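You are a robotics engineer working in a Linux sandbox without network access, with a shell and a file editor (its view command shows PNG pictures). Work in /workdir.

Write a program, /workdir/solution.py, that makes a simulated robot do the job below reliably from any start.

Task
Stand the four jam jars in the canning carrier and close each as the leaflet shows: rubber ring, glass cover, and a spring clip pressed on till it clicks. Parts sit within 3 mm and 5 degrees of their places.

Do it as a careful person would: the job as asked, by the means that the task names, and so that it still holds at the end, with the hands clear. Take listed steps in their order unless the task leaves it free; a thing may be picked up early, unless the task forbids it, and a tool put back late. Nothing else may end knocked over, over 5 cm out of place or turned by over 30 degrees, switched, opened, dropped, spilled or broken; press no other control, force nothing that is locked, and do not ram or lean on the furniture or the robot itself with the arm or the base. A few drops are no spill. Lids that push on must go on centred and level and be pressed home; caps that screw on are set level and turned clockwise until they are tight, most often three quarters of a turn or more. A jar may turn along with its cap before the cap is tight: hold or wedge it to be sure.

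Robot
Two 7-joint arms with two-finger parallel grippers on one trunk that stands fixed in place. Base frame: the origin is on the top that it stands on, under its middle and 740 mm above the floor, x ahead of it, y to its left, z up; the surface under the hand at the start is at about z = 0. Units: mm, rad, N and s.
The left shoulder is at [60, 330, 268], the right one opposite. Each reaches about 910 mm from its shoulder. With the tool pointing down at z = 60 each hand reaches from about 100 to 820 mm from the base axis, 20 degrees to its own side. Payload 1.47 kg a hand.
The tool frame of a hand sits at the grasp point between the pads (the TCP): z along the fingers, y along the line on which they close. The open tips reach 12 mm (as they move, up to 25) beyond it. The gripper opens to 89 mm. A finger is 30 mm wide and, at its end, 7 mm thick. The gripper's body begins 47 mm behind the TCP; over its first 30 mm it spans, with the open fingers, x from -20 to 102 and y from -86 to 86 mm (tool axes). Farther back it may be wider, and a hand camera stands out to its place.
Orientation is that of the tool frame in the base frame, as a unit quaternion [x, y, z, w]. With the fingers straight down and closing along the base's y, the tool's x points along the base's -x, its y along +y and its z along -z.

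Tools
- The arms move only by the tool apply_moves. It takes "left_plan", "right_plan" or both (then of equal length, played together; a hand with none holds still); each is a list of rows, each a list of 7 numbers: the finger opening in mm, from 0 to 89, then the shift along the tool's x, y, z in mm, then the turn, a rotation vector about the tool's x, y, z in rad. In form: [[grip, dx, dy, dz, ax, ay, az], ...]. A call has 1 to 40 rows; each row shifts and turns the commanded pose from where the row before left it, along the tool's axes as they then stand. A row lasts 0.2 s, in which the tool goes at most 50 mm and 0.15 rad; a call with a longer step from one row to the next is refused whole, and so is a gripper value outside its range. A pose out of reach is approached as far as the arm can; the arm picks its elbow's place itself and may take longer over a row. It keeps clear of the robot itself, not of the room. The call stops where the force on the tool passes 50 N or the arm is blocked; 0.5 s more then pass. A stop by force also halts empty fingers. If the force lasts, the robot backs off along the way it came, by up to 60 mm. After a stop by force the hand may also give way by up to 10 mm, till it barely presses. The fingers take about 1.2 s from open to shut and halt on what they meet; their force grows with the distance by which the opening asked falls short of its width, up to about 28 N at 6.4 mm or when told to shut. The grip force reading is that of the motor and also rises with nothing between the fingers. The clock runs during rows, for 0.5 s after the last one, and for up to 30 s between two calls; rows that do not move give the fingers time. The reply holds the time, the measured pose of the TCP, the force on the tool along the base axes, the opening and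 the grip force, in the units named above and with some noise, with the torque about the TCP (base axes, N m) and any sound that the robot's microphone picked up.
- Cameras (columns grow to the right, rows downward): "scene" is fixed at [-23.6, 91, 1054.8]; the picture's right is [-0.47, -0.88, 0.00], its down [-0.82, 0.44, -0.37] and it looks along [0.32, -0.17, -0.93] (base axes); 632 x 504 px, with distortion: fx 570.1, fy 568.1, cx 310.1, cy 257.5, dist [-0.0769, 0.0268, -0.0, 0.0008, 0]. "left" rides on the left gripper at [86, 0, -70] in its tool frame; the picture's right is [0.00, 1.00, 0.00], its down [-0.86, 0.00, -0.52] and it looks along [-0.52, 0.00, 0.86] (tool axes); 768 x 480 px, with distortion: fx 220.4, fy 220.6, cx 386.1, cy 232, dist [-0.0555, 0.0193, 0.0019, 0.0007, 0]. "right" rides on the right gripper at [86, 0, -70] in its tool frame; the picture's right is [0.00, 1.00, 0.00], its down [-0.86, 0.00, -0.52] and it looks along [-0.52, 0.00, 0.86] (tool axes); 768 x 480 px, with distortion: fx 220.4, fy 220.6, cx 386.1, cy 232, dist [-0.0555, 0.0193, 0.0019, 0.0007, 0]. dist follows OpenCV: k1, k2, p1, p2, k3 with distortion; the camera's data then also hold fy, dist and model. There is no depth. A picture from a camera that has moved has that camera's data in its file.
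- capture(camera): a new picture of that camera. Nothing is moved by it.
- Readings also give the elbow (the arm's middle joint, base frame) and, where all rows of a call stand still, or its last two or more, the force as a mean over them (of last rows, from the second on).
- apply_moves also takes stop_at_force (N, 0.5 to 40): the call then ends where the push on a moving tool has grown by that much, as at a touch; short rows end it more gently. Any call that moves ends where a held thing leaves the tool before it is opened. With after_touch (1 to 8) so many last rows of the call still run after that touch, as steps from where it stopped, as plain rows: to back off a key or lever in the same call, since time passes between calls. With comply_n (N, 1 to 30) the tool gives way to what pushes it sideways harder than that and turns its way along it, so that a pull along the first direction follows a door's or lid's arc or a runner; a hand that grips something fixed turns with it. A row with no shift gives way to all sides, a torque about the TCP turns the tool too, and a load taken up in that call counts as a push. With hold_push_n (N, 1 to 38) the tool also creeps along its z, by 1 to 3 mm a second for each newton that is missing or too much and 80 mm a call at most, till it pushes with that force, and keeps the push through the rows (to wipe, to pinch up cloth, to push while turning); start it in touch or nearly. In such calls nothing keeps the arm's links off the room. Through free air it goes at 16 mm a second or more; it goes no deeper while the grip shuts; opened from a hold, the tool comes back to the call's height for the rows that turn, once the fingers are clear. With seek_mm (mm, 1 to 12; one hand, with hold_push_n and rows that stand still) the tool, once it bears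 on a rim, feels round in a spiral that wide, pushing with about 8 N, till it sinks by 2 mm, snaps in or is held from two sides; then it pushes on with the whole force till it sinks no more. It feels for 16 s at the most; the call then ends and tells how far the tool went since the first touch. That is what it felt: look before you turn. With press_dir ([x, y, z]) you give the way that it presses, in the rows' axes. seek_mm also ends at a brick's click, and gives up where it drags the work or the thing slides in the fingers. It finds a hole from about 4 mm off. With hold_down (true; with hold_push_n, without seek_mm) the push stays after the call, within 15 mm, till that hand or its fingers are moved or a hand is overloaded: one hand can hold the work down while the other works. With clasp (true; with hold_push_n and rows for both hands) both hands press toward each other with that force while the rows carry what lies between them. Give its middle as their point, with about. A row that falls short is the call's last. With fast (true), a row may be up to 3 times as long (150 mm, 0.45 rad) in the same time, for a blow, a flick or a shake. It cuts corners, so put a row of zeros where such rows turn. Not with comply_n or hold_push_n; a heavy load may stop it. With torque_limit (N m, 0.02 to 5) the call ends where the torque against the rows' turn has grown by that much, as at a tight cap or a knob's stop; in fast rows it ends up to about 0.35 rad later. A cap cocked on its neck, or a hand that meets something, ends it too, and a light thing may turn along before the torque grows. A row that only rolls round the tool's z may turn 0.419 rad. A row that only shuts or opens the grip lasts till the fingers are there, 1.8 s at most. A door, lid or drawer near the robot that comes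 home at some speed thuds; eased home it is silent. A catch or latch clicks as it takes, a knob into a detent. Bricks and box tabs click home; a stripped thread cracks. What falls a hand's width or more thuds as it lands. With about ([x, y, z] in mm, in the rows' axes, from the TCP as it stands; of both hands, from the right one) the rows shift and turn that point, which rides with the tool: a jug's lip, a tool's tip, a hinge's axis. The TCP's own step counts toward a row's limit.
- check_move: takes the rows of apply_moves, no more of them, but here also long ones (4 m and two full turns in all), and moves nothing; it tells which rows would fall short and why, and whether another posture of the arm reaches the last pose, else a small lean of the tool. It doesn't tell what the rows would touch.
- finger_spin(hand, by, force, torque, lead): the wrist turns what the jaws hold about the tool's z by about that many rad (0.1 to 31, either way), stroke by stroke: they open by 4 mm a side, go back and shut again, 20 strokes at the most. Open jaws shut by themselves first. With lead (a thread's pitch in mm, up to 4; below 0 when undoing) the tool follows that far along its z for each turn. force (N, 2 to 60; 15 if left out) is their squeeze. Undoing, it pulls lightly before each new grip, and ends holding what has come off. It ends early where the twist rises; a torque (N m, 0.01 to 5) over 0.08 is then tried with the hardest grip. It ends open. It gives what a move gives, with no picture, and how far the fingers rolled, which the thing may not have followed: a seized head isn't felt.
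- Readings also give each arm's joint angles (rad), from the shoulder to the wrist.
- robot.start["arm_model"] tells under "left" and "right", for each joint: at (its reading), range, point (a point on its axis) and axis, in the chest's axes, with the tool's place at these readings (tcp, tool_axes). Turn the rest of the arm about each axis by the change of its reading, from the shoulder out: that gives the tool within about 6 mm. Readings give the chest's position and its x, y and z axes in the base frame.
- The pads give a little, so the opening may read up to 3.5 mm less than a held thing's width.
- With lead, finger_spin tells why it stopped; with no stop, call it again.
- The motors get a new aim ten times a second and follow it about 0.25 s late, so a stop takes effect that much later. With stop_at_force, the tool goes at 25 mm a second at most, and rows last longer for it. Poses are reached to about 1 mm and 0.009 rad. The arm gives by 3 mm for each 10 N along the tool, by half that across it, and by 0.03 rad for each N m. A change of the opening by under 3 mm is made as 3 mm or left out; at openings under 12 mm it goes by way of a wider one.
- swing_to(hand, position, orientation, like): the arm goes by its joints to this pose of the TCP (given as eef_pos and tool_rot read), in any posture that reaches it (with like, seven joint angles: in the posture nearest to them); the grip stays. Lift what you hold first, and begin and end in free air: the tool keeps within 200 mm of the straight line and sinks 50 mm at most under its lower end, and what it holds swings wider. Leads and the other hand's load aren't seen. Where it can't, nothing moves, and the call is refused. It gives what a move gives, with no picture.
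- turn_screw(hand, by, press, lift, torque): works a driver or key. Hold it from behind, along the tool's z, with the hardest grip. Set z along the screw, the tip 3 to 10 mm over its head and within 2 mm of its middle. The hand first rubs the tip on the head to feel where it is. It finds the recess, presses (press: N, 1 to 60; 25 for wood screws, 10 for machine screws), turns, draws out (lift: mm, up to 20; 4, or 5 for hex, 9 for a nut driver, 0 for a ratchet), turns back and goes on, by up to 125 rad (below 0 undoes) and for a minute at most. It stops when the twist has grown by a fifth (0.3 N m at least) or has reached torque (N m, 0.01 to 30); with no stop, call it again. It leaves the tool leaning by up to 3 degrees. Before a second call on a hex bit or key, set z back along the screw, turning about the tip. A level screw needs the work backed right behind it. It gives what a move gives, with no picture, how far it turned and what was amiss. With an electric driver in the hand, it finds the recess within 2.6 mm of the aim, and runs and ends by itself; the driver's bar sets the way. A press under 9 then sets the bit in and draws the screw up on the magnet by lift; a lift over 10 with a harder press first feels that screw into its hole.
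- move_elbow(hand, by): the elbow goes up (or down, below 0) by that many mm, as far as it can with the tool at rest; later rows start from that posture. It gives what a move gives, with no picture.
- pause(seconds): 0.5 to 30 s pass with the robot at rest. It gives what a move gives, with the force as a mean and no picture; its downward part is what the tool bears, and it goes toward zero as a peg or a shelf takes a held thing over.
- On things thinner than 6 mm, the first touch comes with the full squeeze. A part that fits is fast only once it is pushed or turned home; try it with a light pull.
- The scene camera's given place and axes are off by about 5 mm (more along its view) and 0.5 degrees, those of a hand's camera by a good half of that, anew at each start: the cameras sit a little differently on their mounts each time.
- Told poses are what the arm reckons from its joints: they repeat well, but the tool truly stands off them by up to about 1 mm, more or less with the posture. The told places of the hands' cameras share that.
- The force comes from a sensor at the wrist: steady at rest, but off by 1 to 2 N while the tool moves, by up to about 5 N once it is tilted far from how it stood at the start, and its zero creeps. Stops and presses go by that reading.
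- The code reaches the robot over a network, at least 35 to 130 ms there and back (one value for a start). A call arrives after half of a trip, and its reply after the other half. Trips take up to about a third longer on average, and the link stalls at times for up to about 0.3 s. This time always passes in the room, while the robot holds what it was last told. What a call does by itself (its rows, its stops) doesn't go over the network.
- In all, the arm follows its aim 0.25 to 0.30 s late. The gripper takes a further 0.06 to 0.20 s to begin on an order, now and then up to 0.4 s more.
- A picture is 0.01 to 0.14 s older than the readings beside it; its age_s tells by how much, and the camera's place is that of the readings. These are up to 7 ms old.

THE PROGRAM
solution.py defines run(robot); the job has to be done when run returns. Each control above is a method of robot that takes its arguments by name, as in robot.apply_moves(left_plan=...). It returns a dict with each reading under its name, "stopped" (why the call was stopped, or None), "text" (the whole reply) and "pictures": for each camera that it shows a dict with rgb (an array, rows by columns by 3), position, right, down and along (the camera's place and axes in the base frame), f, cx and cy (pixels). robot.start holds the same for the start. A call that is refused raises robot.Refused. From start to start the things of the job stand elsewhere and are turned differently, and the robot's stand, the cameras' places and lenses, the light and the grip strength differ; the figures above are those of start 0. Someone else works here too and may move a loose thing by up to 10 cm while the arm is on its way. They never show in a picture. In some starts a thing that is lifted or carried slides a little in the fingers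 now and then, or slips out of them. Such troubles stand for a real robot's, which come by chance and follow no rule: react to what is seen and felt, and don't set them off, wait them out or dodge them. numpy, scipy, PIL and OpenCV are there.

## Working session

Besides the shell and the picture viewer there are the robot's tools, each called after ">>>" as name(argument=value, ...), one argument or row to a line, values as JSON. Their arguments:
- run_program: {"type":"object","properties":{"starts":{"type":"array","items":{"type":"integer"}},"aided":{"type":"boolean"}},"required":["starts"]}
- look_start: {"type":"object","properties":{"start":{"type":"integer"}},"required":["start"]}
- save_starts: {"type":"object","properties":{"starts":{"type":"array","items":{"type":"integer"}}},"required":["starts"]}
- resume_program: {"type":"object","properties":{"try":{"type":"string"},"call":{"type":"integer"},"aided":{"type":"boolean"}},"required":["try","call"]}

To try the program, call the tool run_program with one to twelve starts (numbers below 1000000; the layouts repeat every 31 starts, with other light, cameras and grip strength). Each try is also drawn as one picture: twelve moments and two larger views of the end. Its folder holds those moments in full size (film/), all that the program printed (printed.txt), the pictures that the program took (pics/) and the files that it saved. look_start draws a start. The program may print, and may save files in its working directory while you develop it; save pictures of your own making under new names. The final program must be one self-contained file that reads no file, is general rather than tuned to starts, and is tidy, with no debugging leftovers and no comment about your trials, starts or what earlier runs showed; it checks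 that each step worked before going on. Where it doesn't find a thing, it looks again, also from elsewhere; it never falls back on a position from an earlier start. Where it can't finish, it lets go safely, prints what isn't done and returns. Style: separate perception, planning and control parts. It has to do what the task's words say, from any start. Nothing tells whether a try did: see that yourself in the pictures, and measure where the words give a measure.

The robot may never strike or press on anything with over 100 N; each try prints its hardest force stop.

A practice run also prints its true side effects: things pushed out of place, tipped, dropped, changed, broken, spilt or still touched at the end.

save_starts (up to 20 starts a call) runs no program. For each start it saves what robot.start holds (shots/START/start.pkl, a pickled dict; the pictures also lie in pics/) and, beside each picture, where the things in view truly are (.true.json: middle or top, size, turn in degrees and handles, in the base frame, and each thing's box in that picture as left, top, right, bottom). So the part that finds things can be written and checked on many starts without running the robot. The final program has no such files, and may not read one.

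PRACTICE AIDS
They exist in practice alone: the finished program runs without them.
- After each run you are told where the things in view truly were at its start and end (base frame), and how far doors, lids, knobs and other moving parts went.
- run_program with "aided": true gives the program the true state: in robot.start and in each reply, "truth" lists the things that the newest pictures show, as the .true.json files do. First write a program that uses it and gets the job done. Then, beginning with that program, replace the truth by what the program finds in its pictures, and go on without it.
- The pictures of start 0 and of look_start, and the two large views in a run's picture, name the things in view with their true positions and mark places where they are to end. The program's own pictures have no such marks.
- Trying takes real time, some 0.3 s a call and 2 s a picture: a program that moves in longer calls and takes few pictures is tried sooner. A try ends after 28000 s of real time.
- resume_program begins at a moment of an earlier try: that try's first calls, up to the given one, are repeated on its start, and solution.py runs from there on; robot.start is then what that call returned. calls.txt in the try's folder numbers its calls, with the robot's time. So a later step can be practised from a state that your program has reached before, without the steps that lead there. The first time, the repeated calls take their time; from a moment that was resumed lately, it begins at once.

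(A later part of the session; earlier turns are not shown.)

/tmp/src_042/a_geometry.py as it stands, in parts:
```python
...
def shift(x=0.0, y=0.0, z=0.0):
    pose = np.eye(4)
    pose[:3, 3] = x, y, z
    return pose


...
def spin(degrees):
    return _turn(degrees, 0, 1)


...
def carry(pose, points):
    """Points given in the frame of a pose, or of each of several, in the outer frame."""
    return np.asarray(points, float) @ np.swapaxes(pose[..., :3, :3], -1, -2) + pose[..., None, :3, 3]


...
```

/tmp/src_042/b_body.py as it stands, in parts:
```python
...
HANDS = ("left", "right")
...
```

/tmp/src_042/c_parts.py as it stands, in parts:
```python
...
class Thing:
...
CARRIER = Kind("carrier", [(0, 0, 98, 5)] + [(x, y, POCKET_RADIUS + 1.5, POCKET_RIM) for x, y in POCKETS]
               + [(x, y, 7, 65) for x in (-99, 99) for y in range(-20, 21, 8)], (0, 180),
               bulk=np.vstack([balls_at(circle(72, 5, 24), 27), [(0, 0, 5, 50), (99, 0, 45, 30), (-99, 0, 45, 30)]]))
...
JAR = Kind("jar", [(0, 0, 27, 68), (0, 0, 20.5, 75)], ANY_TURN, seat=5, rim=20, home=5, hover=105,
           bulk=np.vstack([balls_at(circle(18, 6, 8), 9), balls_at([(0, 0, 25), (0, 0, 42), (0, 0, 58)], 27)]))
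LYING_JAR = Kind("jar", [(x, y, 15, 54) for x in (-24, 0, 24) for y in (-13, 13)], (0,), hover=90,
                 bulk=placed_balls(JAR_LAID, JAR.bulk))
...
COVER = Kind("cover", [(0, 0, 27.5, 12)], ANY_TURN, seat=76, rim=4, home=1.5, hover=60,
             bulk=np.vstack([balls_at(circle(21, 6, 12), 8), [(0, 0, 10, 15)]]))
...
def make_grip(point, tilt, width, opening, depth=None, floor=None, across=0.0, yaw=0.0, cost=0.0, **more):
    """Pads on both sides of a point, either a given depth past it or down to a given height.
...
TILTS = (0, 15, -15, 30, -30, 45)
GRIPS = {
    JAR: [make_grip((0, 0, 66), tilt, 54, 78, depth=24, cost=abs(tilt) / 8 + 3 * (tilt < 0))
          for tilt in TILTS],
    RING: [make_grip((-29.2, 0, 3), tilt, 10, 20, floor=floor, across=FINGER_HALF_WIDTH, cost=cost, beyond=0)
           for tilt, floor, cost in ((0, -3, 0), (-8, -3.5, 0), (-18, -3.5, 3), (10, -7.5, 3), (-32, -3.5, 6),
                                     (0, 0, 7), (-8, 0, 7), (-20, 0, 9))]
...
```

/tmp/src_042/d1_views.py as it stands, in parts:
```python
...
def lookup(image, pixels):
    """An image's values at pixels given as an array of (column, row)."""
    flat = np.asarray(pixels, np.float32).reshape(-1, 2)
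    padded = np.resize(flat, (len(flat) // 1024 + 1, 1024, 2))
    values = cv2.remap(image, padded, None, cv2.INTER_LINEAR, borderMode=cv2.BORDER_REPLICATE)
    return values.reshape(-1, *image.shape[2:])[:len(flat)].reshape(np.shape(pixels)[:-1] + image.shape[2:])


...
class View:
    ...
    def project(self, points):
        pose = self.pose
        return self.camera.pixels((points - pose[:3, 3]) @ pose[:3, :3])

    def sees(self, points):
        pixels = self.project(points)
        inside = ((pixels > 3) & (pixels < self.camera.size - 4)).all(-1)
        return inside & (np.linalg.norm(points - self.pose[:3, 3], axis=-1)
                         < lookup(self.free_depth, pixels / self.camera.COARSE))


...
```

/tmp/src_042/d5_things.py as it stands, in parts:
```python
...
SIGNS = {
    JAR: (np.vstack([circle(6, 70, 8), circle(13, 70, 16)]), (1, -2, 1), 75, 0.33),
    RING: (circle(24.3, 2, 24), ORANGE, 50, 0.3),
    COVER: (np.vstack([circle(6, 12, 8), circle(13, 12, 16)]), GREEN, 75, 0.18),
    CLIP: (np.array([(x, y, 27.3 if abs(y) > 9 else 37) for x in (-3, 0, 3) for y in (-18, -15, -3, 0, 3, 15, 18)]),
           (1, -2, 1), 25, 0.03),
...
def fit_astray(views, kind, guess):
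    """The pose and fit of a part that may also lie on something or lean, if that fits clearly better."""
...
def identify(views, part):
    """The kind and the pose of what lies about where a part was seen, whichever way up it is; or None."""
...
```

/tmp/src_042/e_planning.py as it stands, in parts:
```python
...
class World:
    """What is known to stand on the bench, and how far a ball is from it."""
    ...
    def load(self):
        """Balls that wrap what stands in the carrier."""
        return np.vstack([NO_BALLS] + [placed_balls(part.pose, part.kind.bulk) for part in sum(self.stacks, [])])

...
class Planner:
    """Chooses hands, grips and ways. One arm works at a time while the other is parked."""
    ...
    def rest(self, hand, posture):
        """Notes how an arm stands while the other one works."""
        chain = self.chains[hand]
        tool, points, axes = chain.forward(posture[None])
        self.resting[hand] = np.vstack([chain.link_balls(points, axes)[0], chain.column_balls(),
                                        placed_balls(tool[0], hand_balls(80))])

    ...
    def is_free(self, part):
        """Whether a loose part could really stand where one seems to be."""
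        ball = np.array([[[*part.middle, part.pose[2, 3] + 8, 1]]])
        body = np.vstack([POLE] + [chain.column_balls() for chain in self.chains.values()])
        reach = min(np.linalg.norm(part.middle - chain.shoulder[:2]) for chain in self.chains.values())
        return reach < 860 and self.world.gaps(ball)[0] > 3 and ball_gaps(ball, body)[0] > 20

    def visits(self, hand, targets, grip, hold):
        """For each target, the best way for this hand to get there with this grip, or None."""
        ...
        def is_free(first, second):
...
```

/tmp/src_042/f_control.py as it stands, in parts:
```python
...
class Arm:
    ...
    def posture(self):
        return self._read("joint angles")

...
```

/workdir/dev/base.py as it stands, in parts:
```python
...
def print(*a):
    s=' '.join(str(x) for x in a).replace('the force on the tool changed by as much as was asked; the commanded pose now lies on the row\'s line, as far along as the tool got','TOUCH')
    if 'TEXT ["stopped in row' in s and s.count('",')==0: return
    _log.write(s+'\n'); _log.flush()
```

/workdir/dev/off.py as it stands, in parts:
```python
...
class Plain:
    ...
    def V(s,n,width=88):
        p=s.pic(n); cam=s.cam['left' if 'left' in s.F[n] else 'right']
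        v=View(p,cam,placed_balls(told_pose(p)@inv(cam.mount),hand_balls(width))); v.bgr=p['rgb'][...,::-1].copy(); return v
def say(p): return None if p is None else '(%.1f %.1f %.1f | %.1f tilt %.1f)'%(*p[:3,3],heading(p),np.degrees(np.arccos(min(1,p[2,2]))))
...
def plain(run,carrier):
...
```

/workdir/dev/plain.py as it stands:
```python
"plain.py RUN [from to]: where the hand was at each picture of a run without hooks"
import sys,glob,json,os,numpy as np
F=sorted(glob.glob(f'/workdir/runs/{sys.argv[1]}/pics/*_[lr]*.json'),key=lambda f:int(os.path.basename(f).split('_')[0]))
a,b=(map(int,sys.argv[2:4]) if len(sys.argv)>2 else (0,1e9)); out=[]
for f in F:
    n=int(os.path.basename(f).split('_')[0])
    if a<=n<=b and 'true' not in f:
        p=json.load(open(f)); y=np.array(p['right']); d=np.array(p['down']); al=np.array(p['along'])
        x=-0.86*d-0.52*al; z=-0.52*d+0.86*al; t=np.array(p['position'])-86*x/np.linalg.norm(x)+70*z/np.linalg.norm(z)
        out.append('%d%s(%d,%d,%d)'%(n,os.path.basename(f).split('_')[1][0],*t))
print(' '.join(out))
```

```bash
cd /workdir; cat src/c_parts.py | sed -n 1,176p; sed -n 1,116p src/b_body.py
```

```text
# ======================================================================================
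# The parts: sizes, and the ways to hold them
# ======================================================================================


@dataclass(eq=False)
class Kind:
    name: str
    posts: list  # upright cylinders (x, y, radius, top) that fill the part
    turns: tuple  # spins that leave it looking the same
    bulk: np.ndarray = None  # balls (x, y, z, radius) that wrap it while it is carried
    seat: float = 0  # height of its frame when it is in its place
    rim: float = 0  # how far over its place it would catch on what it goes into or on to
    home: float = 0  # how far over its place it may come to rest if it has not caught there
    hover: float = 0  # how far over it, or over its place, the hand stops to look

    @property
    def top(self):
        return max(post[3] for post in self.posts)


@dataclass(eq=False)
class Thing:
    kind: Kind
    pose: np.ndarray
    cost: float = 0.0  # for a place that a part may be put: the effort left from there
    stack: list = None  # for a part or a place in the carrier: the parts that sit well in that pocket
    examined: bool = False  # whether it has been looked at from several sides where it now is

    @property
    def middle(self):
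        return carry(self.pose, [(-18 * (self.kind is LYING_CLIP), 0, 0)])[0, :2]


@dataclass(eq=False)
class Grip:
    hold: np.ndarray  # the tool in the part's frame
    width: float
    opening: float
    cost: float
    final: bool = True  # whether the part can be put in its place with it
    beyond: float = 4  # how far past its expected height the part may be lowered to find the bench
    overlap: float = 1  # how far the balls of the hand may reach into those of other things
    let_go: np.ndarray = field(default_factory=shift)  # the held part as it is let go, in the frame that it then takes

    @property
    def corners(self):
        """The outer corners of the fingertips in the tool's frame."""
        return [(x, y, tip_reach(self.width)) for x in (-FINGER_HALF_WIDTH, FINGER_HALF_WIDTH)
                for y in (-self.opening / 2 - 5, self.opening / 2 + 5)]

    @property
    def floor(self):
        """The height of the fingers' lowest corner in the part's frame."""
        return carry(self.hold, self.corners)[:, 2].min()


POCKETS = [(x, y) for x in (42.7, -42.7) for y in (42.7, -42.7)]  # the carrier's handles lie on its x axis
POCKET_RADIUS, POCKET_RIM = 31, 25
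RACK_TOP = 15
ANY_TURN = tuple(range(0, 360, 15))
CLIP_HALF = [(30.5, 0), (27.8, 3.5), (29.2, 6), (29.2, 26.3), (11, 26.3), (8.5, 35.5), (0, 36.5)]
CLIP_PROFILE = np.array([(0, y, z) for y, z in CLIP_HALF] + [(0, -y, z) for y, z in CLIP_HALF[-2::-1]])
JAR_LAID = shift(-37.5, 0, 27) @ pitch(90)  # the jar's frame in that of a lying jar, whose mouth points to +x
CLIP_LAID = shift(z=7) @ pitch(-90)  # the clip's frame in that of a lying clip, whose hump points to -x
CLIP_UPTURNED = shift(z=37) @ pitch(180)  # and in that of a clip that rests on its hump

CARRIER = Kind("carrier", [(0, 0, 98, 5)] + [(x, y, POCKET_RADIUS + 1.5, POCKET_RIM) for x, y in POCKETS]
               + [(x, y, 7, 65) for x in (-99, 99) for y in range(-20, 21, 8)], (0, 180),
               bulk=np.vstack([balls_at(circle(72, 5, 24), 27), [(0, 0, 5, 50), (99, 0, 45, 30), (-99, 0, 45, 30)]]))
RACK = Kind("rack", [(x, y, 4, RACK_TOP) for x in (-11, 11) for y in range(-42, 43, 7)]
            + [(x, y, 16, 5) for x in (-30, 0, 30) for y in (-30, 0, 30)], (0,))  # as much as lies under one ring
JAR = Kind("jar", [(0, 0, 27, 68), (0, 0, 20.5, 75)], ANY_TURN, seat=5, rim=20, home=5, hover=105,
           bulk=np.vstack([balls_at(circle(18, 6, 8), 9), balls_at([(0, 0, 25), (0, 0, 42), (0, 0, 58)], 27)]))
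LYING_JAR = Kind("jar", [(x, y, 15, 54) for x in (-24, 0, 24) for y in (-13, 13)], (0,), hover=90,
                 bulk=placed_balls(JAR_LAID, JAR.bulk))
RING = Kind("ring", [(0, 0, 27.3, 3), (-31, 0, 5, 3)], (0,), seat=73, rim=7, home=3, hover=55,
            bulk=balls_at(circle(24.3, 1.5, 30), 3.5))  # its tab points to -x
COVER = Kind("cover", [(0, 0, 27.5, 12)], ANY_TURN, seat=76, rim=4, home=1.5, hover=60,
             bulk=np.vstack([balls_at(circle(21, 6, 12), 8), [(0, 0, 10, 15)]]))
UPTURNED_COVER = replace(COVER, seat=0)
CLIP = Kind("clip", [(0, y, 8, 37 if abs(y) < 10 else 28) for y in (-23, -14, -4, 4, 14, 23)], (0, 180),
            seat=63, rim=25, home=12, hover=75, bulk=balls_at(along(CLIP_PROFILE, 9)[0], 7))  # its legs are at +y, -y
LYING_CLIP = Kind("clip", [(x, y, 5, 14) for x, y, _ in carry(CLIP_LAID, along(CLIP_PROFILE, 9)[0])], (0,),
                  hover=65, bulk=placed_balls(CLIP_LAID, CLIP.bulk))
UPTURNED_CLIP = Kind("clip", [(0, y, 8, 37 if abs(y) > 20 else 11) for y in (-24, -12, 0, 12, 24)], (0, 180),
                     hover=70, bulk=placed_balls(CLIP_UPTURNED, CLIP.bulk))
STEPS = (JAR, RING, COVER, CLIP)
AS_IT_STANDS = {LYING_CLIP: CLIP_LAID, UPTURNED_CLIP: CLIP_UPTURNED}
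RIGHTED_FROM = {JAR: LYING_JAR, COVER: UPTURNED_COVER, CLIP: LYING_CLIP, LYING_CLIP: UPTURNED_CLIP}


def dipped(lead, height, dip=14):
    """A ring over its place, its far side so far ahead of that and so high, and its tab raised."""
    return shift(27.3 + lead, 0, height) @ pitch(dip) @ shift(-27.3)


def make_grip(point, tilt, width, opening, depth=None, floor=None, across=0.0, yaw=0.0, cost=0.0, **more):
    """Pads on both sides of a point, either a given depth past it or down to a given height.

    With a tilt above zero the hand leans away from its camera.
    """
    if depth is None:
        angle = np.radians(tilt)
        depth = (point[2] - floor - FINGER_HALF_WIDTH * abs(np.sin(angle)) - across * np.sin(angle)) / np.cos(angle)
    hold = shift(*point) @ spin(yaw) @ DOWNWARD @ pitch(tilt) @ shift(-across, 0, depth - tip_reach(width))
    return Grip(hold, width, opening, cost, **more)


def low_grip(point, tilt, width, opening, floor, **more):
    """A grip on a flat part, which a leaning finger meets with its lower corner."""
    return make_grip(point, tilt, width, opening, floor=floor, across=np.clip(-tilt / 3, -9, 9), **more)


def flipping_grip():
    """Turned on to its edge and a little farther, and let go there, an upturned cover falls over the right way up."""
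    tipped = pitch(110) @ shift(z=-6)
    rim = carry(tipped, circle(27.5, 12))
    foot = rim[rim[:, 2].argmin()]
    return low_grip((0, 0, 10), 65, 55, 72, 2.5, beyond=0, let_go=shift(-27.5, 0, 3) @ shift(*-foot) @ tipped)


def wall_grip(angle):
    """A leaning grip on the wall of a ring, to fetch one that lies too far out to be taken by its tab."""
    wall = carry(spin(angle), [(0, 24.3, 1.5)])[0]
    return make_grip(wall, 30, 6, 22, floor=0, across=-12, yaw=angle, cost=8, final=False, beyond=2)


TILTS = (0, 15, -15, 30, -30, 45)
GRIPS = {
    JAR: [make_grip((0, 0, 66), tilt, 54, 78, depth=24, cost=abs(tilt) / 8 + 3 * (tilt < 0))
          for tilt in TILTS],
    RING: [make_grip((-29.2, 0, 3), tilt, 10, 20, floor=floor, across=FINGER_HALF_WIDTH, cost=cost, beyond=0)
           for tilt, floor, cost in ((0, -3, 0), (-8, -3.5, 0), (-18, -3.5, 3), (10, -7.5, 3), (-32, -3.5, 6),
                                     (0, 0, 7), (-8, 0, 7), (-20, 0, 9))]
    + [wall_grip(angle) for angle in range(135, 406, 45)],
    COVER: [low_grip((0, 0, 10), tilt, 55, 72, 2.5, cost=abs(tilt) / 6) for tilt in TILTS],
    CLIP: [make_grip((0, 0, 32), 0, 21.6, 32, floor=28.3, beyond=-1)],
    LYING_CLIP: sorted([low_grip((-15, 0, 10), tilt, 61, 76, 2, yaw=yaw, cost=abs(tilt) / 10)
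                        for tilt in TILTS for yaw in (0, 180)]
                       + [low_grip((-31.7, 0, 10), tilt, 10.5, 26, 2, yaw=yaw, cost=2 + abs(tilt) / 10)
                          for tilt in TILTS for yaw in (90, 270)]
                       + [low_grip((-9, y, 10), tilt, 3, 22, 2, yaw=yaw, cost=8 + abs(tilt) / 10)
                          for y in (-29.2, 29.2) for tilt in (0, 20) for yaw in (0, 180)], key=lambda grip: grip.cost),
}
GRIPS[LYING_JAR] = [make_grip((0, 0, 27), tilt, 54, 78, depth=12, yaw=yaw, cost=abs(tilt) / 8)
                    for tilt in TILTS for yaw in (0, 180)]
GRIPS[UPTURNED_COVER] = GRIPS[COVER]
GRIPS[UPTURNED_CLIP] = [low_grip((0, 0, 30), tilt, 61, 76, 18, cost=abs(tilt) / 10) for tilt in TILTS]
RIGHTING_GRIPS = {
    # Taken by its middle with the hand leaning over its mouth, a lying jar can be stood up.
    LYING_JAR: [make_grip((3, 0, 27), tilt, 54, 78, depth=12, yaw=180 * (tilt > 0), cost=cost, let_go=inv(JAR_LAID))
                for tilt, cost in ((55, 0), (-30, 0), (45, 1), (-20, 2))],
    # Taken by its legs with the hand leaning over its hump, a lying clip can be turned on to its feet.
    LYING_CLIP: [make_grip((-21, 0, 1.5), tilt, 61, 76, depth=0, across=-FINGER_HALF_WIDTH, cost=cost,
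                           let_go=inv(CLIP_LAID)) for tilt, cost in ((55, 0), (62, 1))],
    # Tipped well over and let go, an upturned clip falls on its side.
    UPTURNED_CLIP: [low_grip((0, 0, 30), tilt, 61, 76, 20, yaw=180, cost=abs(tilt) / 10, beyond=0,
                             let_go=shift(-36, 0, 1) @ pitch(50) @ shift(-7)) for tilt in (0, -15, -30, 15)],
    UPTURNED_COVER: [flipping_grip()],
}

# Where a part that lies any way round can be pinched: the width there, and frames whose y is the line of closing.
ROUND_ABOUT = [spin(turn) for turn in range(0, 360, 20)]
PINCHES = {
    RING: {3: [turn @ shift(24.3, 0, 1.5) @ roll(90) for turn in ROUND_ABOUT],
           6: [turn @ shift(0, 24.3, 1.5) for turn in ROUND_ABOUT]},
    COVER: {12: [turn @ shift(25, 0, 6) @ roll(90) for turn in ROUND_ABOUT],
            55: [turn @ shift(z=6) for turn in ROUND_ABOUT[:9]]},
    CLIP: {3: [shift(0, y, z) for y in (-29.2, 29.2) for z in (8, 18)]
           + [shift(0, y, 26.3) @ roll(90) for y in (-20, 20)],
           14: [shift(*point) @ spin(90) for point in along(CLIP_PROFILE, 10)[0]],
           10.5: [shift(z=31.7) @ roll(90)], 21.6: [shift(z=32), shift(z=35.5)], 61: [shift(z=10), shift(z=20)]},
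}


# ======================================================================================
# The robot's body: kinematics and shape
# ======================================================================================

HANDS = ("left", "right")
FINGER_HALF_WIDTH = 15
WRIST_BEHIND = 247
# The camera pole between the arms, as balls (x, y, z, radius): clamp, plate and rod.
POLE = np.array([(x, y, 22, 22) for x, y, _ in circle(29, 0, 10)] + [(0, 0, 55, 40), (-85, 0, 95, 35)]
                + [(x, y, 89, 14) for x in range(-58, 63, 20) for y in (-12, 12)]
                + [(-5 - 0.22 * min(z - 100, 650), 0, z, 26) for z in range(110, 1000, 30)], float)


def other(hand):
    return HANDS[1 - HANDS.index(hand)]


def tip_reach(opening):
    """How far the fingertips stand beyond the TCP; they swing forward as they shut."""
    return np.sqrt(55 ** 2 - (opening / 2 - 8.9) ** 2) - 29.8


def hand_balls(opening):
    """Balls (x, y, z, radius) in the tool's frame that fill fingers, gripper and camera."""
    finger = [(12, 3.5, 3.5, 3.5), (11, 4.5, 11, 4.5), (10, 5.5, 21, 5.5), (8, 8, 34, 8),
              (3, 16, 48, 13), (0, 25, 62, 16), (0, 27, 78, 17)]
    balls = [(x, side * (opening / 2 + out), tip_reach(opening) - back, radius)
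             for side in (-1, 1) for half, out, back, radius in finger for x in sorted({-half, 0, half})]
    body = [(0, -25, -78, 30), (0, 25, -78, 30), (0, -18, -115, 38), (0, 18, -115, 38), (0, 0, -160, 44),
            (0, 0, -200, 48), (0, 0, -245, 52), (-40, 0, -85, 18)]
    camera = [(94, -10, -74, 15), (94, 10, -74, 15), (77, -10, -84, 15), (77, 10, -84, 15), (55, 0, -105, 20)]
    return np.array(balls + body + camera)


class Chain:
    """Kinematics of one arm; every method works on many postures at once."""

    def __init__(self, start, hand):
        model, chest = start["arm_model"][hand], np.array(start["chest position"])
        self.rest, self.limits = np.array(model["at"]), np.array(model["range"])
        self.points = np.array(model["point"]) + chest
        self.axes = np.array(model["axis"]) / np.linalg.norm(model["axis"], axis=1)[:, None]
        self.tool = rigid(model["tcp"] + chest, Rotation.from_matrix(np.transpose(model["tool_axes"])))
        self.shoulder = self.points[0]
        self.sense = np.sign(self.axes[0, 2])

    def forward(self, postures):
        """The tool's poses, and a point on each joint's axis and the axis itself."""
        pose = np.tile(np.eye(4), (len(postures), 1, 1))
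        points, axes = [], []
        for joint, (point, axis) in enumerate(zip(self.points, self.axes)):
            points.append(pose[:, :3, :3] @ point + pose[:, :3, 3])
            axes.append(pose[:, :3, :3] @ axis)
            step = np.tile(np.eye(4), (len(postures), 1, 1))
            step[:, :3, :3] = Rotation.from_rotvec(np.outer(postures[:, joint] - self.rest[joint], axis)).as_matrix()
            step[:, :3, 3] = point - step[:, :3, :3] @ point
            pose = pose @ step
        return pose @ self.tool, np.stack(points, 1), np.stack(axes, 1)

    def seeds(self, poses):
        """Elbow-up postures that point at the poses."""
        wrist = poses[:, :2, 3] - WRIST_BEHIND * poses[:, :2, 2] - self.shoulder[:2]
        postures = np.tile([0, 0.2, 0, 2.0, 0, np.pi - 2.2, 0], (len(poses), 1))
        postures[:, 0] = self.sense * np.arctan2(wrist[:, 1], wrist[:, 0])
        rest = np.swapaxes(self.forward(postures)[0], 1, 2) @ poses
        postures[:, 6] = self.sense * np.arctan2(rest[:, 1, 0] - rest[:, 0, 1], rest[:, 0, 0] + rest[:, 1, 1])
        return postures

    def solve(self, poses, seeds=None):
        """Postures near the seeds that reach the poses, and which of them do so well inside the limits."""
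        postures = self.seeds(poses) if seeds is None else seeds.copy()
        mobility = np.array([1, 1, 0.1, 1, 0.6, 1, 1])
        searching = np.arange(len(poses))
        for _ in range(40):
            tool, points, axes = self.forward(postures[searching])
            goal = poses[searching]
            twist = Rotation.from_matrix(goal[:, :3, :3] @ np.swapaxes(tool[:, :3, :3], 1, 2)).as_rotvec()
            error = np.c_[goal[:, :3, 3] - tool[:, :3, 3], 200 * twist]
            jacobian = np.concatenate([np.cross(axes, tool[:, None, :3, 3] - points), 200 * axes], 2)
            weighted = jacobian * mobility[:, None]
            damped = np.swapaxes(jacobian, 1, 2) @ weighted + 25 * np.eye(6)
            step = (weighted @ np.linalg.solve(damped, error[..., None]))[..., 0]
            postures[searching] += step * 0.4 / np.maximum(np.abs(step).max(1, keepdims=True), 0.4)
            postures[:, 3] = np.clip(postures[:, 3], 0.65, self.limits[3, 1] - 0.07)
            searching = searching[np.abs(error).max(1) > 0.2]
            if not len(searching):
                break
        postures = (postures + np.pi) % (2 * np.pi) - np.pi
        good = ((postures > self.limits[:, 0] + 0.06) & (postures < self.limits[:, 1] - 0.06)).all(1)
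        good[searching] = False
        return postures, good

    def link_balls(self, points, axes):
        """Balls that fill the upper arm and the forearm, whose motors sit to one side of the joints."""
        shoulder, bend, elbow, wrist = (points[:, joint] for joint in (0, 2, 3, 4))
        aside = axes * self.sense
        upper, fore = bend - shoulder, wrist - elbow
        centres = ([shoulder + t * upper + out * aside[:, 1] for t, out in ((0, 72), (0.3, 76), (0.45, 15), (0.65, 0))]
                   + [(shoulder + 0.7 * upper + elbow) / 2, elbow, elbow - 58 * aside[:, 3]]
                   + [wrist - back * aside[:, 4] for back in (0, 60, 120, 180)]
                   + [elbow + 0.25 * fore - 55 * aside[:, 3], wrist - 220 * aside[:, 4] - 15 * aside[:, 3]]
                   + [wrist - back * aside[:, 4] - 45 * aside[:, 5] for back in (0, 70)])
        return np.concatenate([np.stack(centres, 1), np.full((len(points), len(centres), 1), 57)], 2)

    def column_balls(self):
        """Balls that fill the column under the shoulder."""
        x, y, top = self.shoulder
        return np.array([[x, y, z, 54] for z in np.arange(20, top - 40, 20)] + [[x, y, 0, 66], [x, y, top, 62]])

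    def keep_out(self):
        """Balls round the column that the robot lets no hand into."""
        x, y, top = self.shoulder
        return np.array([[x, y, z, np.interp(z, (60, 120, 240, top), (83, 73, 72, 66))]
                         for z in np.arange(20, top, 15)])
```

```bash
cd /workdir; cat > /tmp/p243.py <<'E'
exec(open('/workdir/dev/off.py').read())
import pickle,time
start=pickle.load(open('shots/243/start.pkl','rb'))
for f in glob.glob('shots/243/pics/*scene.true.json'):
    for t in json.load(open(f)) if isinstance(json.load(open(f)),list) else json.load(open(f)).get('things',[]): print(str(t)[:110])
w=World(); p=Planner(start,w); w.room=None
print([c.shoulder for c in p.chains.values()])
for h in HANDS: p.rest(h,p.parking[h][1])
p.working='left'
w.carrier=Thing(CARRIER,shift(253,141)@spin(148))
for xy in [(124,461),(132,450),(135,460),(120,455),(115,465)]:
    jar=Thing(JAR,shift(*xy)); w.loose=[jar,Thing(COVER,shift(185,600)),Thing(COVER,shift(245,345))]
    print(xy,p.is_free(jar),[ (t,None if v is None else round(v.cost,1)) for t,g in zip(TILTS,GRIPS[JAR]) for v in p.visits('left',[jar],g,g.hold)])
    for t in (55,65,75,-45):
        g=make_grip((0,0,60),t,54,78,depth=20)
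        v=p.visits('left',[jar],g,g.hold)[0]; print('   ',t,None if v is None else (round(v.cost,1),v.posture.round(2)))
E
python3 /tmp/p243.py; python3 dev/plain.py 041_start* 2>/dev/null | head -0; ls runs | grep -E "start(212|26|57|88|119|150|181|305)$"
```

```text
023_start88
027_start150
034_start212
040_start305Traceback (most recent call last):
  File "/tmp/p243.py", line 3, in <module>
    start=pickle.load(open('shots/243/start.pkl','rb'))
                      ~~~~^^^^^^^^^^^^^^^^^^^^^^^^^^^^
FileNotFoundError: [Errno 2] No such file or directory: 'shots/243/start.pkl'
```

```bash
cd /workdir; ls shots/243 shots/243/pics; python3 /tmp/p243.py
```

```text
shots/243:
pics
start.pkl

shots/243/pics:
000_left.json
000_left.png
000_left.true.json
000_right.json
000_right.png
000_right.true.json
000_scene.json
000_scene.png
000_scene.true.json
Traceback (most recent call last):
  File "/tmp/p243.py", line 3, in <module>
    start=pickle.load(open('shots/243/start.pkl','rb'))
                      ~~~~^^^^^^^^^^^^^^^^^^^^^^^^^^^^
FileNotFoundError: [Errno 2] No such file or directory: 'shots/243/start.pkl'
```

```bash
cd /workdir; sed -i "s#'shots/#'/workdir/shots/#g" /tmp/p243.py; python3 /tmp/p243.py
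```

```text
{'name': 'canning carrier', 'centre': [253.0, 141.0, 33.0], 'size': [206.0, 196.0, 65.0], 'yaw': 148.0, 'tilt'
{'name': 'fresh jam jar', 'centre': [124.0, 461.0, 38.0], 'size': [54.0, 54.0, 75.0], 'yaw': -42.0, 'tilt': 0,
{'name': 'rubber sealing ring', 'centre': [279.0, -66.0, 17.0], 'size': [55.0, 63.0, 3.0], 'yaw': -88.0, 'tilt
{'name': 'glass cover', 'centre': [500.0, 220.0, 6.0], 'size': [55.0, 55.0, 12.0], 'yaw': 58.0, 'tilt': 0, 'fo
{'name': 'fresh jam jar', 'centre': [318.0, 604.0, 38.0], 'size': [54.0, 54.0, 75.0], 'yaw': 96.0, 'tilt': 0, 
{'name': 'rubber sealing ring', 'centre': [280.0, -145.0, 17.0], 'size': [55.0, 63.0, 3.0], 'yaw': -90.0, 'til
{'name': 'glass cover', 'centre': [173.0, 588.0, 6.0], 'size': [55.0, 55.0, 12.0], 'yaw': 126.0, 'tilt': 0, 'f
{'name': 'fresh jam jar', 'centre': [363.0, 444.0, 38.0], 'size': [54.0, 54.0, 75.0], 'yaw': -35.0, 'tilt': 0,
{'name': 'rubber sealing ring', 'centre': [370.0, -55.0, 17.0], 'size': [55.0, 63.0, 3.0], 'yaw': -90.0, 'tilt
{'name': 'glass cover', 'centre': [251.0, 380.0, 6.0], 'size': [55.0, 55.0, 12.0], 'yaw': -111.0, 'tilt': 0, '
{'name': 'fresh jam jar', 'centre': [481.0, 103.0, 38.0], 'size': [54.0, 54.0, 75.0], 'yaw': 36.0, 'tilt': 0, 
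{'name': 'rubber sealing ring', 'centre': [370.0, -145.0, 17.0], 'size': [55.0, 63.0, 3.0], 'yaw': -90.0, 'til
{'name': 'glass cover', 'centre': [499.0, 382.0, 6.0], 'size': [55.0, 55.0, 12.0], 'yaw': 26.0, 'tilt': 0, 'fo
{'name': 'spring clip', 'centre': [464.0, 12.0, 7.0], 'size': [62.0, 14.0, 37.0], 'yaw': -124.0, 'tilt': 90, '
{'name': 'spring clip', 'centre': [425.0, -282.0, 7.0], 'size': [62.0, 14.0, 37.0], 'yaw': 59.0, 'tilt': 90, '
{'name': 'spring clip', 'centre': [133.0, -55.0, 7.0], 'size': [62.0, 14.0, 37.0], 'yaw': 23.0, 'tilt': 90, 'f
[array([ 60.2, 330. , 267.9]), array([  60.2, -330. ,  267.9])]
(124, 461) False [(0, None), (15, None), (-15, None), (30, np.float64(2.0)), (-30, np.float64(0.0)), (45, np.float64(2.4))]
    55 (np.float64(2.8), array([-1.71, -0.27,  0.01,  2.66,  0.32,  1.67, -2.88]))
    65 None
    75 None
    -45 (np.float64(0.1), array([-0.93, -0.33, -0.  ,  2.62, -0.11,  1.63, -0.11]))
(132, 450) False [(0, None), (15, None), (-15, None), (30, np.float64(3.9)), (-30, np.float64(0.0)), (45, np.float64(4.7))]
    55 (np.float64(5.8), array([-0.39, -0.3 , -0.01,  2.69, -0.33,  1.67,  2.87]))
    65 None
    75 None
    -45 (np.float64(0.1), array([-0.89, -0.34, -0.  ,  2.63, -0.08,  1.64, -0.08]))
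(135, 460) False [(0, None), (15, None), (-15, None), (30, np.float64(1.5)), (-30, np.float64(0.0)), (45, np.float64(2.0))]
    55 (np.float64(2.2), array([-0.26, -0.38, -0.01,  2.75, -0.43,  1.65,  2.79]))
    65 None
    75 None
    -45 (np.float64(0.1), array([-0.9 , -0.31, -0.  ,  2.6 , -0.09,  1.63, -0.09]))
(120, 455) False [(0, None), (15, None), (-15, None), (30, np.float64(3.8)), (-30, np.float64(0.0)), (45, np.float64(4.6))]
    55 (np.float64(6.8), array([-0.43, -0.34, -0.01,  2.72, -0.35,  1.67,  2.85]))
    65 None
    75 None
    -45 (np.float64(0.1), array([-0.93, -0.36, -0.  ,  2.64, -0.1 ,  1.63, -0.11]))
(115, 465) False [(0, None), (15, None), (-15, None), (30, np.float64(1.8)), (-30, np.float64(0.0)), (45, np.float64(2.2))]
    55 (np.float64(3.5), array([-1.9 , -0.33,  0.01,  2.72,  0.38,  1.66, -2.83]))
    65 None
    75 None
    -45 (np.float64(0.1), array([-1.4 , -0.34,  0.  ,  2.63,  0.12,  1.63,  0.13]))
```

```bash
cd /workdir; cat > /tmp/t243.py <<'E'
exec(open('/workdir/dev/off.py').read())
r=plain('042_start243',(253,141,148))
for sel in ([84,88,91],[563,566,569],[674,677,680]):
    views=[r.V(n) for n in sel]
    for kind,pose in ((JAR,shift(128,455)),(LYING_JAR,shift(105,482)@spin(100))):
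        p,s=fit_astray(views,kind,pose); print(sel,kind is JAR,say(p),round(s,3))
    f=identify(views,Thing(JAR,shift(128,455))); print('  ',f and say(f[1]))
    p,_=fit_astray(views,JAR,shift(128,455))
    spots,colour,pc,least=SIGNS[JAR]; spots=carry(p,spots)
    print('  sign',np.percentile(np.vstack([lookup(v.log,v.project(spots))[v.sees(spots)]-v.camera.bench_colour for v in views])@colour,pc),least, [round(np.linalg.norm(v.pose[:3,3]-p[:3,3])) for v in views])
for sel,xy in (([341,344,347],(150,135)),([173],(481,103)),([215],(318,604)),([257],(363,444))):
    views=[r.V(n) for n in sel]
    p,s=fit_astray(views,JAR,shift(*xy)); print(sel,say(p),round(s,3))
E
python3 /tmp/t243.py; sed -n 60,168p src/d3_outline.py
```

```text
[84, 88, 91] True (123.3 461.6 0.0 | 0.0 tilt 0.0) 0.293
[84, 88, 91] False (114.7 465.0 5.9 | 89.5 tilt 0.0) 0.144
   None
  sign 0.7702894806861877 0.33 [332, 346, 332]
[563, 566, 569] True (122.8 461.0 0.0 | 0.0 tilt 0.0) 0.322
[563, 566, 569] False (120.7 468.1 11.8 | 84.3 tilt 0.0) 0.237
   (122.8 461.0 0.0 | 0.0 tilt 0.0)
  sign 0.942360520362854 0.33 [321, 333, 316]
[674, 677, 680] True (123.1 461.0 0.0 | 0.0 tilt 0.0) 0.319
[674, 677, 680] False (120.4 465.8 8.8 | 83.0 tilt 0.0) 0.2
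   (123.0 461.0 0.0 | 0.0 tilt 0.0)
  sign 0.8667559623718262 0.33 [321, 332, 316]
[341, 344, 347] (161.2 142.4 0.0 | 0.0 tilt 0.0) 0.184
[173] (481.1 104.6 0.0 | 0.0 tilt 0.0) 0.453
[215] (316.8 603.8 0.0 | 0.0 tilt 0.0) 0.397
[257] (362.1 444.4 0.0 | 0.0 tilt 0.0) 0.46
                      for side in (pose, pose @ spin(180))])


def carrier_outline():
    holes = [edge(hole + circle(2.2, 0, 4), circle(1, 0, 4), DARK) for hole in HOLES]
    rims = [edge(circle(POCKET_RADIUS, POCKET_RIM) + (x, y, 0), sense * circle(1, 0), BRIGHT, line=True)
            for x, y in POCKETS for sense in (1, -1)]
    return np.vstack(holes + rims + [round_edge(97.5, 5.8, GREY, drop=5.8)])


JAR_MOUTH = round_edge(18, 74.7, ANY_COLOUR, drop=4.7, sense=-1)
JAR_TOP = np.vstack([JAR_MOUTH, round_edge(20.6, 74.3, ANY_COLOUR, drop=5.5), round_edge(27, 68.2, ANY_COLOUR, drop=2)])
OUTLINES = {
    CARRIER: carrier_outline(),
    JAR: np.vstack([JAR_TOP, round_edge(27, 68.2, ANY_COLOUR, drop=65.5)]),
    LYING_JAR: lying_jar_outline(),
    RING: ring_outline(ORANGE, 3),
    COVER: np.vstack([round_edge(27.5, 11.1, GREEN), round_edge(27.5, 11.1, GREEN, drop=11)]),
    LYING_CLIP: lying_clip_outline(),
    CLIP: clip_outline(np.eye(4)),
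    UPTURNED_CLIP: clip_outline(shift(z=0.6) @ CLIP_UPTURNED),
}
OUTLINES[UPTURNED_COVER] = OUTLINES[COVER]
# In the carrier, a pocket hides the foot of a jar, the jar's dark neck stands in the ring, and the ring shows through
# the cover.
SEATED_OUTLINES = {**OUTLINES, JAR: JAR_TOP, RING: ring_outline(LIGHT_ORANGE, -2.5),
                   COVER: round_edge(26.5, 12.8, (-0.6, 1.2, -0.3))}


def nudges(steps):
    """Small poses from rows of three shifts and three turns."""
    poses = np.tile(np.eye(4), (len(steps), 1, 1))
    poses[:, :3, :3] = Rotation.from_rotvec(steps[:, 3:], degrees=True).as_matrix()
    poses[:, :3, 3] = steps[:, :3]
    return poses


def lattice(counts):
    return np.stack(np.meshgrid(*(np.arange(-count, count + 1) for count in counts)), -1).reshape(-1, len(counts))


class Gauge:
    """Tells how well an outline near a pose lies on the edges of a view, seen at a given width."""

    def __init__(self, view, outline, pose, width):
        eye = carry(inv(pose), view.pose[None, :3, 3])[0]
        rays = eye - outline[:, :3]
        facing = (rays * outline[:, 3:6]).sum(1) / np.linalg.norm(rays, axis=1)
        outline = np.c_[outline[:, :2], outline[:, 2] - outline[:, 9] * (facing > 0), outline[:, 3:]]
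        outline = outline[outline[:, 10] * np.abs(facing) < 0.09]
        points, normals, inset = outline[:, :3], outline[:, 3:6], outline[:, 11:]
        inner, outer = points - width * inset * normals, points + width * (2 - inset) * normals
        seen = view.sees(carry(pose, inner)) & view.sees(carry(pose, outer))
        self.view, self.share_seen, self.is_line = view, seen.mean(), inset[seen, 0] == 0
        self.inner, self.outer, self.colours = inner[seen], outer[seen], outline[seen, 6:9].astype(np.float32)
        self.image = blur(view.log, max(0.6, 0.5 * width * view.camera.focus[0] / np.linalg.norm(eye)))

    def contrasts(self, poses, colour_blind=False):
        inner, outer = (lookup(self.image, self.view.project(carry(poses, spots)))
                        for spots in (self.inner, self.outer))
        step = inner - outer
        coloured = self.colours.any(1) & (self.is_line | (not colour_blind))
        contrast = np.where(coloured, (step * self.colours).sum(-1), 0.6 * np.linalg.norm(step, axis=-1))
        return contrast / (np.abs(contrast) + 0.3)


def fit(views, outline, guess, leeway):
    """The pose near the guess that suits the views best, and how well it does, from 0 to 1.

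    The leeway is given for the three shifts and the three turns, in the axes of the guess.
    """
    leeway = np.array(leeway, float)
    scale = np.repeat([1, np.degrees(1 / np.hypot(*outline[:, :2].T).mean())], 3)

    def judge_near(step, width, colour_blind=False):
        gauges = [Gauge(view, outline, guess @ nudges(step[None])[0], width) for view in views]
        gauges = [gauge for gauge in gauges if gauge.share_seen > 0.15]

        def judge(steps):
            contrasts = [gauge.contrasts(guess @ nudges(steps), colour_blind) for gauge in gauges]
            strain = ((steps / np.maximum(leeway, 1e-6)) ** 2).sum(1)
            return (np.hstack(contrasts).mean(1) if gauges else 0) - 0.02 * strain
        return judge

    def climb(step, judge, strides):
        for stride in strides:
            for _ in range(8):
                steps = np.clip(step + lattice((leeway > 0).astype(int)) * stride * scale, -leeway, leeway)
                scores = judge(steps)
                if scores.max() <= scores[len(steps) // 2]:
                    break
                step = steps[scores.argmax()]
        return step, scores.max()

    def summit(step):
        step, _ = climb(step, judge_near(step, 1.6), [0.8])
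        return climb(step, judge_near(step, 0.9), [0.5, 0.25])

    starts = [np.zeros(6)]
    if leeway[:3].max() > 3:
        steps = np.clip(lattice(np.ceil(leeway / scale / 2.5).astype(int)) * 2.5 * scale, -leeway, leeway)
        scores = judge_near(starts[0], 2.5)(steps)
        for _ in range(2):
            starts.append(steps[scores.argmax()])
            scores[np.abs((steps - starts[-1]) / scale).max(1) < 3] = -1
    step, score = max(map(summit, starts), key=lambda found: found[1])
    # Colours tell which edge is meant; where exactly it lies is told better by its whole contrast.
    step, _ = climb(step, judge_near(step, 0.6, colour_blind=True), [0.1])
    return guess @ nudges(step[None])[0], float(score)
```

```bash
cd /workdir; grep -h -i -E "set_down|press" runs/040_start30[0-7]/printed.txt runs/03[3578]_*/printed.txt 2>/dev/null | grep -i -E "clip|press" | head -30 | cut -c1-170; sed -n 1,200p dev/hooks.py | grep -n -i -E "press|set_down|heard" | head; grep -h -i -E "snap|click" runs/040_start30[0-7]/printed.txt | head -8 | cut -c1-200; sed -n '/^10[0-9][0-9] /p' runs/042_start245/calls.txt | sed -n 30,62p | tr '\n' ';'
```

```text
23:                log(s.n,name[:5],h[0],L[h+'_eef_pos'],'F',L[h+'_contact_force'],'w',L[h+'_grip_width'],L[h+'_gripper_force'],'t',L['t'],round(time.time()-_t0),x,('STOP '+L['stopped'][:120]) if L['stopped'] else '',L.get('heard',''))
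1029 1375.8 s apply_moves;1030 1375.9 s capture;1031 1378.3 s swing_to;1032 1379.3 s apply_moves;1033 1379.4 s capture;1034 1381.7 s swing_to;1035 1382.8 s apply_moves;1036 1382.8 s capture;1037 1387.0 s swing_to;1038 1388.0 s apply_moves;1039 1388.1 s capture;1040 1390.5 s swing_to;1041 1391.5 s apply_moves;1042 1391.6 s capture;1043 1393.9 s swing_to;1044 1395.0 s apply_moves;1045 1395.0 s capture;1046 1406.5 s apply_moves;1047 1409.5 s swing_to;1048 1410.5 s apply_moves;1049 1414.1 s apply_moves;1050 1414.2 s capture;1051 1415.9 s apply_moves;1052 1416.9 s apply_moves;1053 1418.3 s apply_moves;1054 1419.1 s apply_moves;1055 1420.9 s apply_moves;1056 1424.0 s swing_to;1057 1425.0 s apply_moves;1058 1425.1 s capture;1059 1427.4 s swing_to;1060 1429.2 s apply_moves;1061 1429.3 s capture;
```

```bash
cd /workdir; f=$(grep -l -i -E "snap|click" runs/0[23]*/*.txt runs/04*/*.txt 2>/dev/null | tail -12); echo $f; for x in $(echo $f | tr ' ' '\n' | tail -2); do grep -n -i -B16 -A4 -m2 -E "snap|click" $x | cut -c1-190; done
```

```text
runs/027_start150/log.txt runs/027_start153/log.txt runs/038_start229/log.txt runs/039_start229/log.txt runs/040_start300/log.txt runs/040_start301/log.txt runs/040_start302/log.txt runs/040_start303/log.txt runs/040_start304/log.txt runs/040_start305/log.txt runs/040_start306/log.txt runs/040_start307/log.txt
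1257-      aim [-0.7, 0.2, 0.5] 0.26
1258-654 apply l [233.8, 18.0, 120.4] F [1.5, 0.5, 1.5] w 20.4 27.4 t 817.8 1175   
1259-      aim [-0.8, -0.2, 0.7] 0.26
1260-655 apply l [234.4, 19.2, 119.7] F [0.9, -0.6, 0.4] w 20.0 27.1 t 818.6 1178   
1261-      aim [-0.4, 0.7, 0.3] 0.37
1262-656 apply l [234.6, 19.2, 119.6] F [0.9, -0.2, 1.5] w 20.0 26.9 t 819.4 1180   
1263-      aim [-0.2, 0.7, 0.9] 0.37
1264-657 apply l [234.6, 19.1, 119.5] F [0.3, 0.6, 3.7] w 20.0 26.2 t 820.2 1182   
1265-      aim [-0.2, 0.6, 1.5] 0.37
1266-HIGH clip 1.96
1267-658 apply l [234.8, 18.8, 119.4] F [-0.8, 2.4, 8.3] w 20.0 26.7 t 821.0 1185   
1268-      aim [0.0, 0.3, 3.4] 0.37
1269-659 apply l [234.8, 18.9, 119.3] F [-1.2, 2.8, 11.9] w 20.0 26.8 t 821.8 1187   
1270-      aim [0.5, -0.3, 5.3] 0.37
1271-660 apply l [234.5, 18.8, 119.2] F [0.4, 3.1, 13.5] w 20.0 26.4 t 822.6 1190   
1272-      aim [0.8, -1.2, 7.2] 0.37
1273:661 apply l [234.5, 19.4, 118.5] F [-1.1, 3.3, 15.9] w 20.0 26.8 t 823.4 1192   snap
1274-      aim [0.9, -1.7, 8.5] 0.59
1275-662 apply l [234.7, 19.1, 118.8] F [0.2, 0.5, 0.6] w 20.0 27.0 t 824.6 1196   
1276-      aim [-0.1, 0.6, 0.3] 0.18
1277-663 apply l [234.8, 18.9, 118.8] F [0.1, 0.9, 0.3] w 20.0 27.2 t 825.6 1199   
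--
1881-      aim [0.2, 0.2, 0.0] 0.28
1882-1060 apply r [230.9, -64.0, 120.5] F [0.9, -1.2, 0.4] w 21.1 27.5 t 1491.5 2271   
1883-      aim [-0.0, 0.1, 0.4] 0.28
1884-1061 apply r [231.2, -64.1, 119.5] F [0.8, -1.2, 0.3] w 21.1 28.2 t 1492.4 2273   
1885-      aim [0.3, -0.0, 0.9] 0.28
1886-1062 apply r [231.3, -63.8, 117.9] F [1.0, -1.4, 1.5] w 21.1 28.0 t 1493.2 2275   
1887-      aim [0.4, 0.3, 0.8] 0.26
1888-1063 apply r [231.3, -63.8, 117.8] F [0.8, -1.8, 3.0] w 21.1 28.2 t 1494.0 2278   
1889-      aim [0.4, 0.3, 1.4] 0.26
1890-HIGH clip 1.72
1891-1064 apply r [231.6, -63.6, 117.7] F [0.0, -3.6, 7.6] w 21.1 27.7 t 1494.8 2280   
1892-      aim [0.7, 0.5, 3.3] 0.34
1893-1065 apply r [231.5, -63.4, 117.6] F [0.1, -4.9, 11.9] w 21.1 27.6 t 1495.6 2283   
1894-      aim [1.1, 1.3, 5.2] 0.26
1895-1066 apply r [231.5, -63.6, 117.5] F [-0.4, -4.4, 15.0] w 21.1 27.6 t 1496.4 2285   
1896-      aim [1.6, 2.2, 7.1] 0.16
1897:1067 apply r [231.5, -64.2, 116.6] F [0.5, -4.4, 17.0] w 21.1 27.9 t 1497.2 2288   snap
1898-      aim [2.2, 2.6, 8.2] 0.26
1899-1068 apply r [231.3, -64.2, 116.7] F [0.7, -1.7, 0.9] w 21.1 27.9 t 1498.4 2291   
1900-      aim [0.4, -0.1, 0.1] 0.16
1901-1069 apply r [231.3, -64.1, 116.7] F [0.5, -1.8, 0.7] w 21.1 28.3 t 1499.4 2294   
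2253-      aim [0.5, -0.1, 0.9] 0.12
2254-1456 apply r [287.5, 80.5, 119.6] F [0.2, -0.6, 3.8] w 19.4 28.0 t 2342.9 3199   
2255-      aim [0.6, 0.3, 1.6] 0.16
2256-HIGH clip 3.42
2257-1457 apply r [287.6, 81.0, 119.6] F [-0.6, -0.7, 7.4] w 19.4 27.6 t 2343.8 3202   
2258-      aim [0.7, 0.8, 3.6] 0.16
2259-1458 apply r [287.6, 81.0, 119.6] F [-0.6, -1.3, 9.0] w 19.4 27.5 t 2344.7 3204   
2260-      aim [1.0, 1.4, 5.6] 0.02
2261-1459 apply r [287.7, 80.8, 119.5] F [-0.9, -0.7, 11.8] w 19.4 27.7 t 2345.5 3207   
2262-      aim [1.4, 2.1, 7.5] 0.26
2263-1460 apply r [287.9, 81.0, 119.5] F [-1.5, -2.1, 15.0] w 19.4 28.3 t 2346.4 3210   
2264-      aim [2.1, 2.9, 9.5] 0.26
2265-1461 apply r [287.9, 80.9, 119.4] F [-1.7, -2.0, 18.0] w 19.4 28.4 t 2347.2 3213   
2266-      aim [2.9, 4.0, 11.4] 0.51
2267-1462 apply r [287.4, 80.5, 119.2] F [0.4, -0.4, 20.0] w 19.4 28.1 t 2348.1 3215   
2268-      aim [3.4, 4.7, 13.2] 0.95
2269:1463 apply r [287.3, 80.1, 118.3] F [0.5, 0.5, 21.7] w 19.4 27.6 t 2349.0 3218   snap
2270-      aim [3.6, 4.9, 14.3] 0.95
2271-1464 apply r [287.0, 79.5, 118.6] F [0.4, 1.1, 0.2] w 19.4 27.7 t 2350.8 3223   
2272-      aim [0.1, -0.7, 0.3] 0.16
2273-1465 apply r [286.9, 79.5, 118.6] F [0.5, 1.0, 0.0] w 19.4 27.5 t 2351.9 3226   
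--
2453-      aim [0.3, 0.4, 0.5] 0.39
2454-1555 apply r [289.2, -6.5, 119.2] F [-0.2, -0.2, 1.9] w 20.9 28.0 t 2494.7 3416   
2455-      aim [0.6, 0.7, 1.1] 0.39
2456-1556 apply r [289.2, -6.6, 119.1] F [-0.3, 0.0, 2.5] w 20.9 27.7 t 2495.6 3419   
2457-      aim [0.6, 0.6, 1.7] 0.39
2458-1557 apply r [289.4, -6.1, 118.7] F [-0.3, 0.3, 3.6] w 20.9 28.0 t 2496.4 3422   
2459-      aim [0.8, 1.1, 2.0] 0.39
2460-HIGH clip 3.12
2461-1558 apply r [289.5, -5.7, 118.3] F [0.0, 0.1, 7.4] w 20.5 27.7 t 2497.3 3425   
2462-      aim [0.9, 1.5, 3.6] 0.21
2463-1559 apply r [289.8, -5.5, 118.3] F [-1.1, -0.8, 9.8] w 20.5 27.3 t 2498.1 3428   
2464-      aim [1.2, 2.2, 5.6] 0.21
2465-1560 apply r [289.7, -5.9, 118.1] F [-0.7, 0.9, 12.4] w 20.5 26.8 t 2499.0 3431   
2466-      aim [1.7, 2.8, 7.4] 0.39
2467-1561 apply r [289.6, -6.0, 117.9] F [-0.5, 0.0, 15.5] w 20.5 27.5 t 2499.9 3433   
2468-      aim [2.1, 3.2, 9.2] 0.71
2469:1562 apply r [289.6, -5.6, 117.3] F [-1.2, -0.5, 18.6] w 20.5 27.4 t 2500.7 3436   snap
2470-      aim [2.6, 4.1, 10.6] 0.6
2471-1563 apply r [288.9, -7.4, 117.3] F [0.1, 0.1, 0.9] w 20.5 26.9 t 2502.2 3440   
2472-      aim [0.3, -0.2, 0.0] 0.21
2473-1564 apply r [289.0, -7.4, 117.3] F [-0.2, -0.5, 0.5] w 20.5 26.8 t 2503.2 3443   
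```

```bash
cd /workdir; cat > solution.py <<'E'
import numpy as np
def run(robot):
    r = robot.start
    print(r["text"][:1500])
    def show(tag, r):
        tr = [(t["name"][:9], t["centre"], t.get("tilt")) for t in r.get("truth", []) if t["name"][:3] in ("can", "spr") or (t["name"][:3] in ("gla", "fre") and t["centre"][1] < 50)] if tag.endswith("!") else ""
        print(tag, r["right_eef_pos"], r["right_contact_force"], r["right_grip_width"], r["stopped"], r.get("heard"), tr)
    def go(g, dz, n=1, **k):
        return robot.apply_moves(right_plan=[[g, 0, 0, dz / n, 0, 0, 0]] * n, **k)
    show("start!", r)
    r = go(32, 0, 2); show("open", r)
    r = robot.capture(camera="right"); show("cap!", r)
    z = r["right_eef_pos"][2]
    r = go(32, z - 117.5, 8, stop_at_force=4); show("down", r)
    r = go(9.6, 0, 2); show("shut", r)
    r = go(9.6, 0, 2); show("rest", r)
    for i in range(8):
        r = go(9.6, -1); show("pull", r)
        if r["stopped"]: break
    show("cap!", robot.capture(camera="right"))
    r = go(9.6, i + 1, 4); show("back", r)
    r = go(32, 0, 2); show("open", r)
    r = go(32, -75, 6); show("up", r)
    show("cap!", robot.capture(camera="right"))
E
```

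```text
(no output)
```

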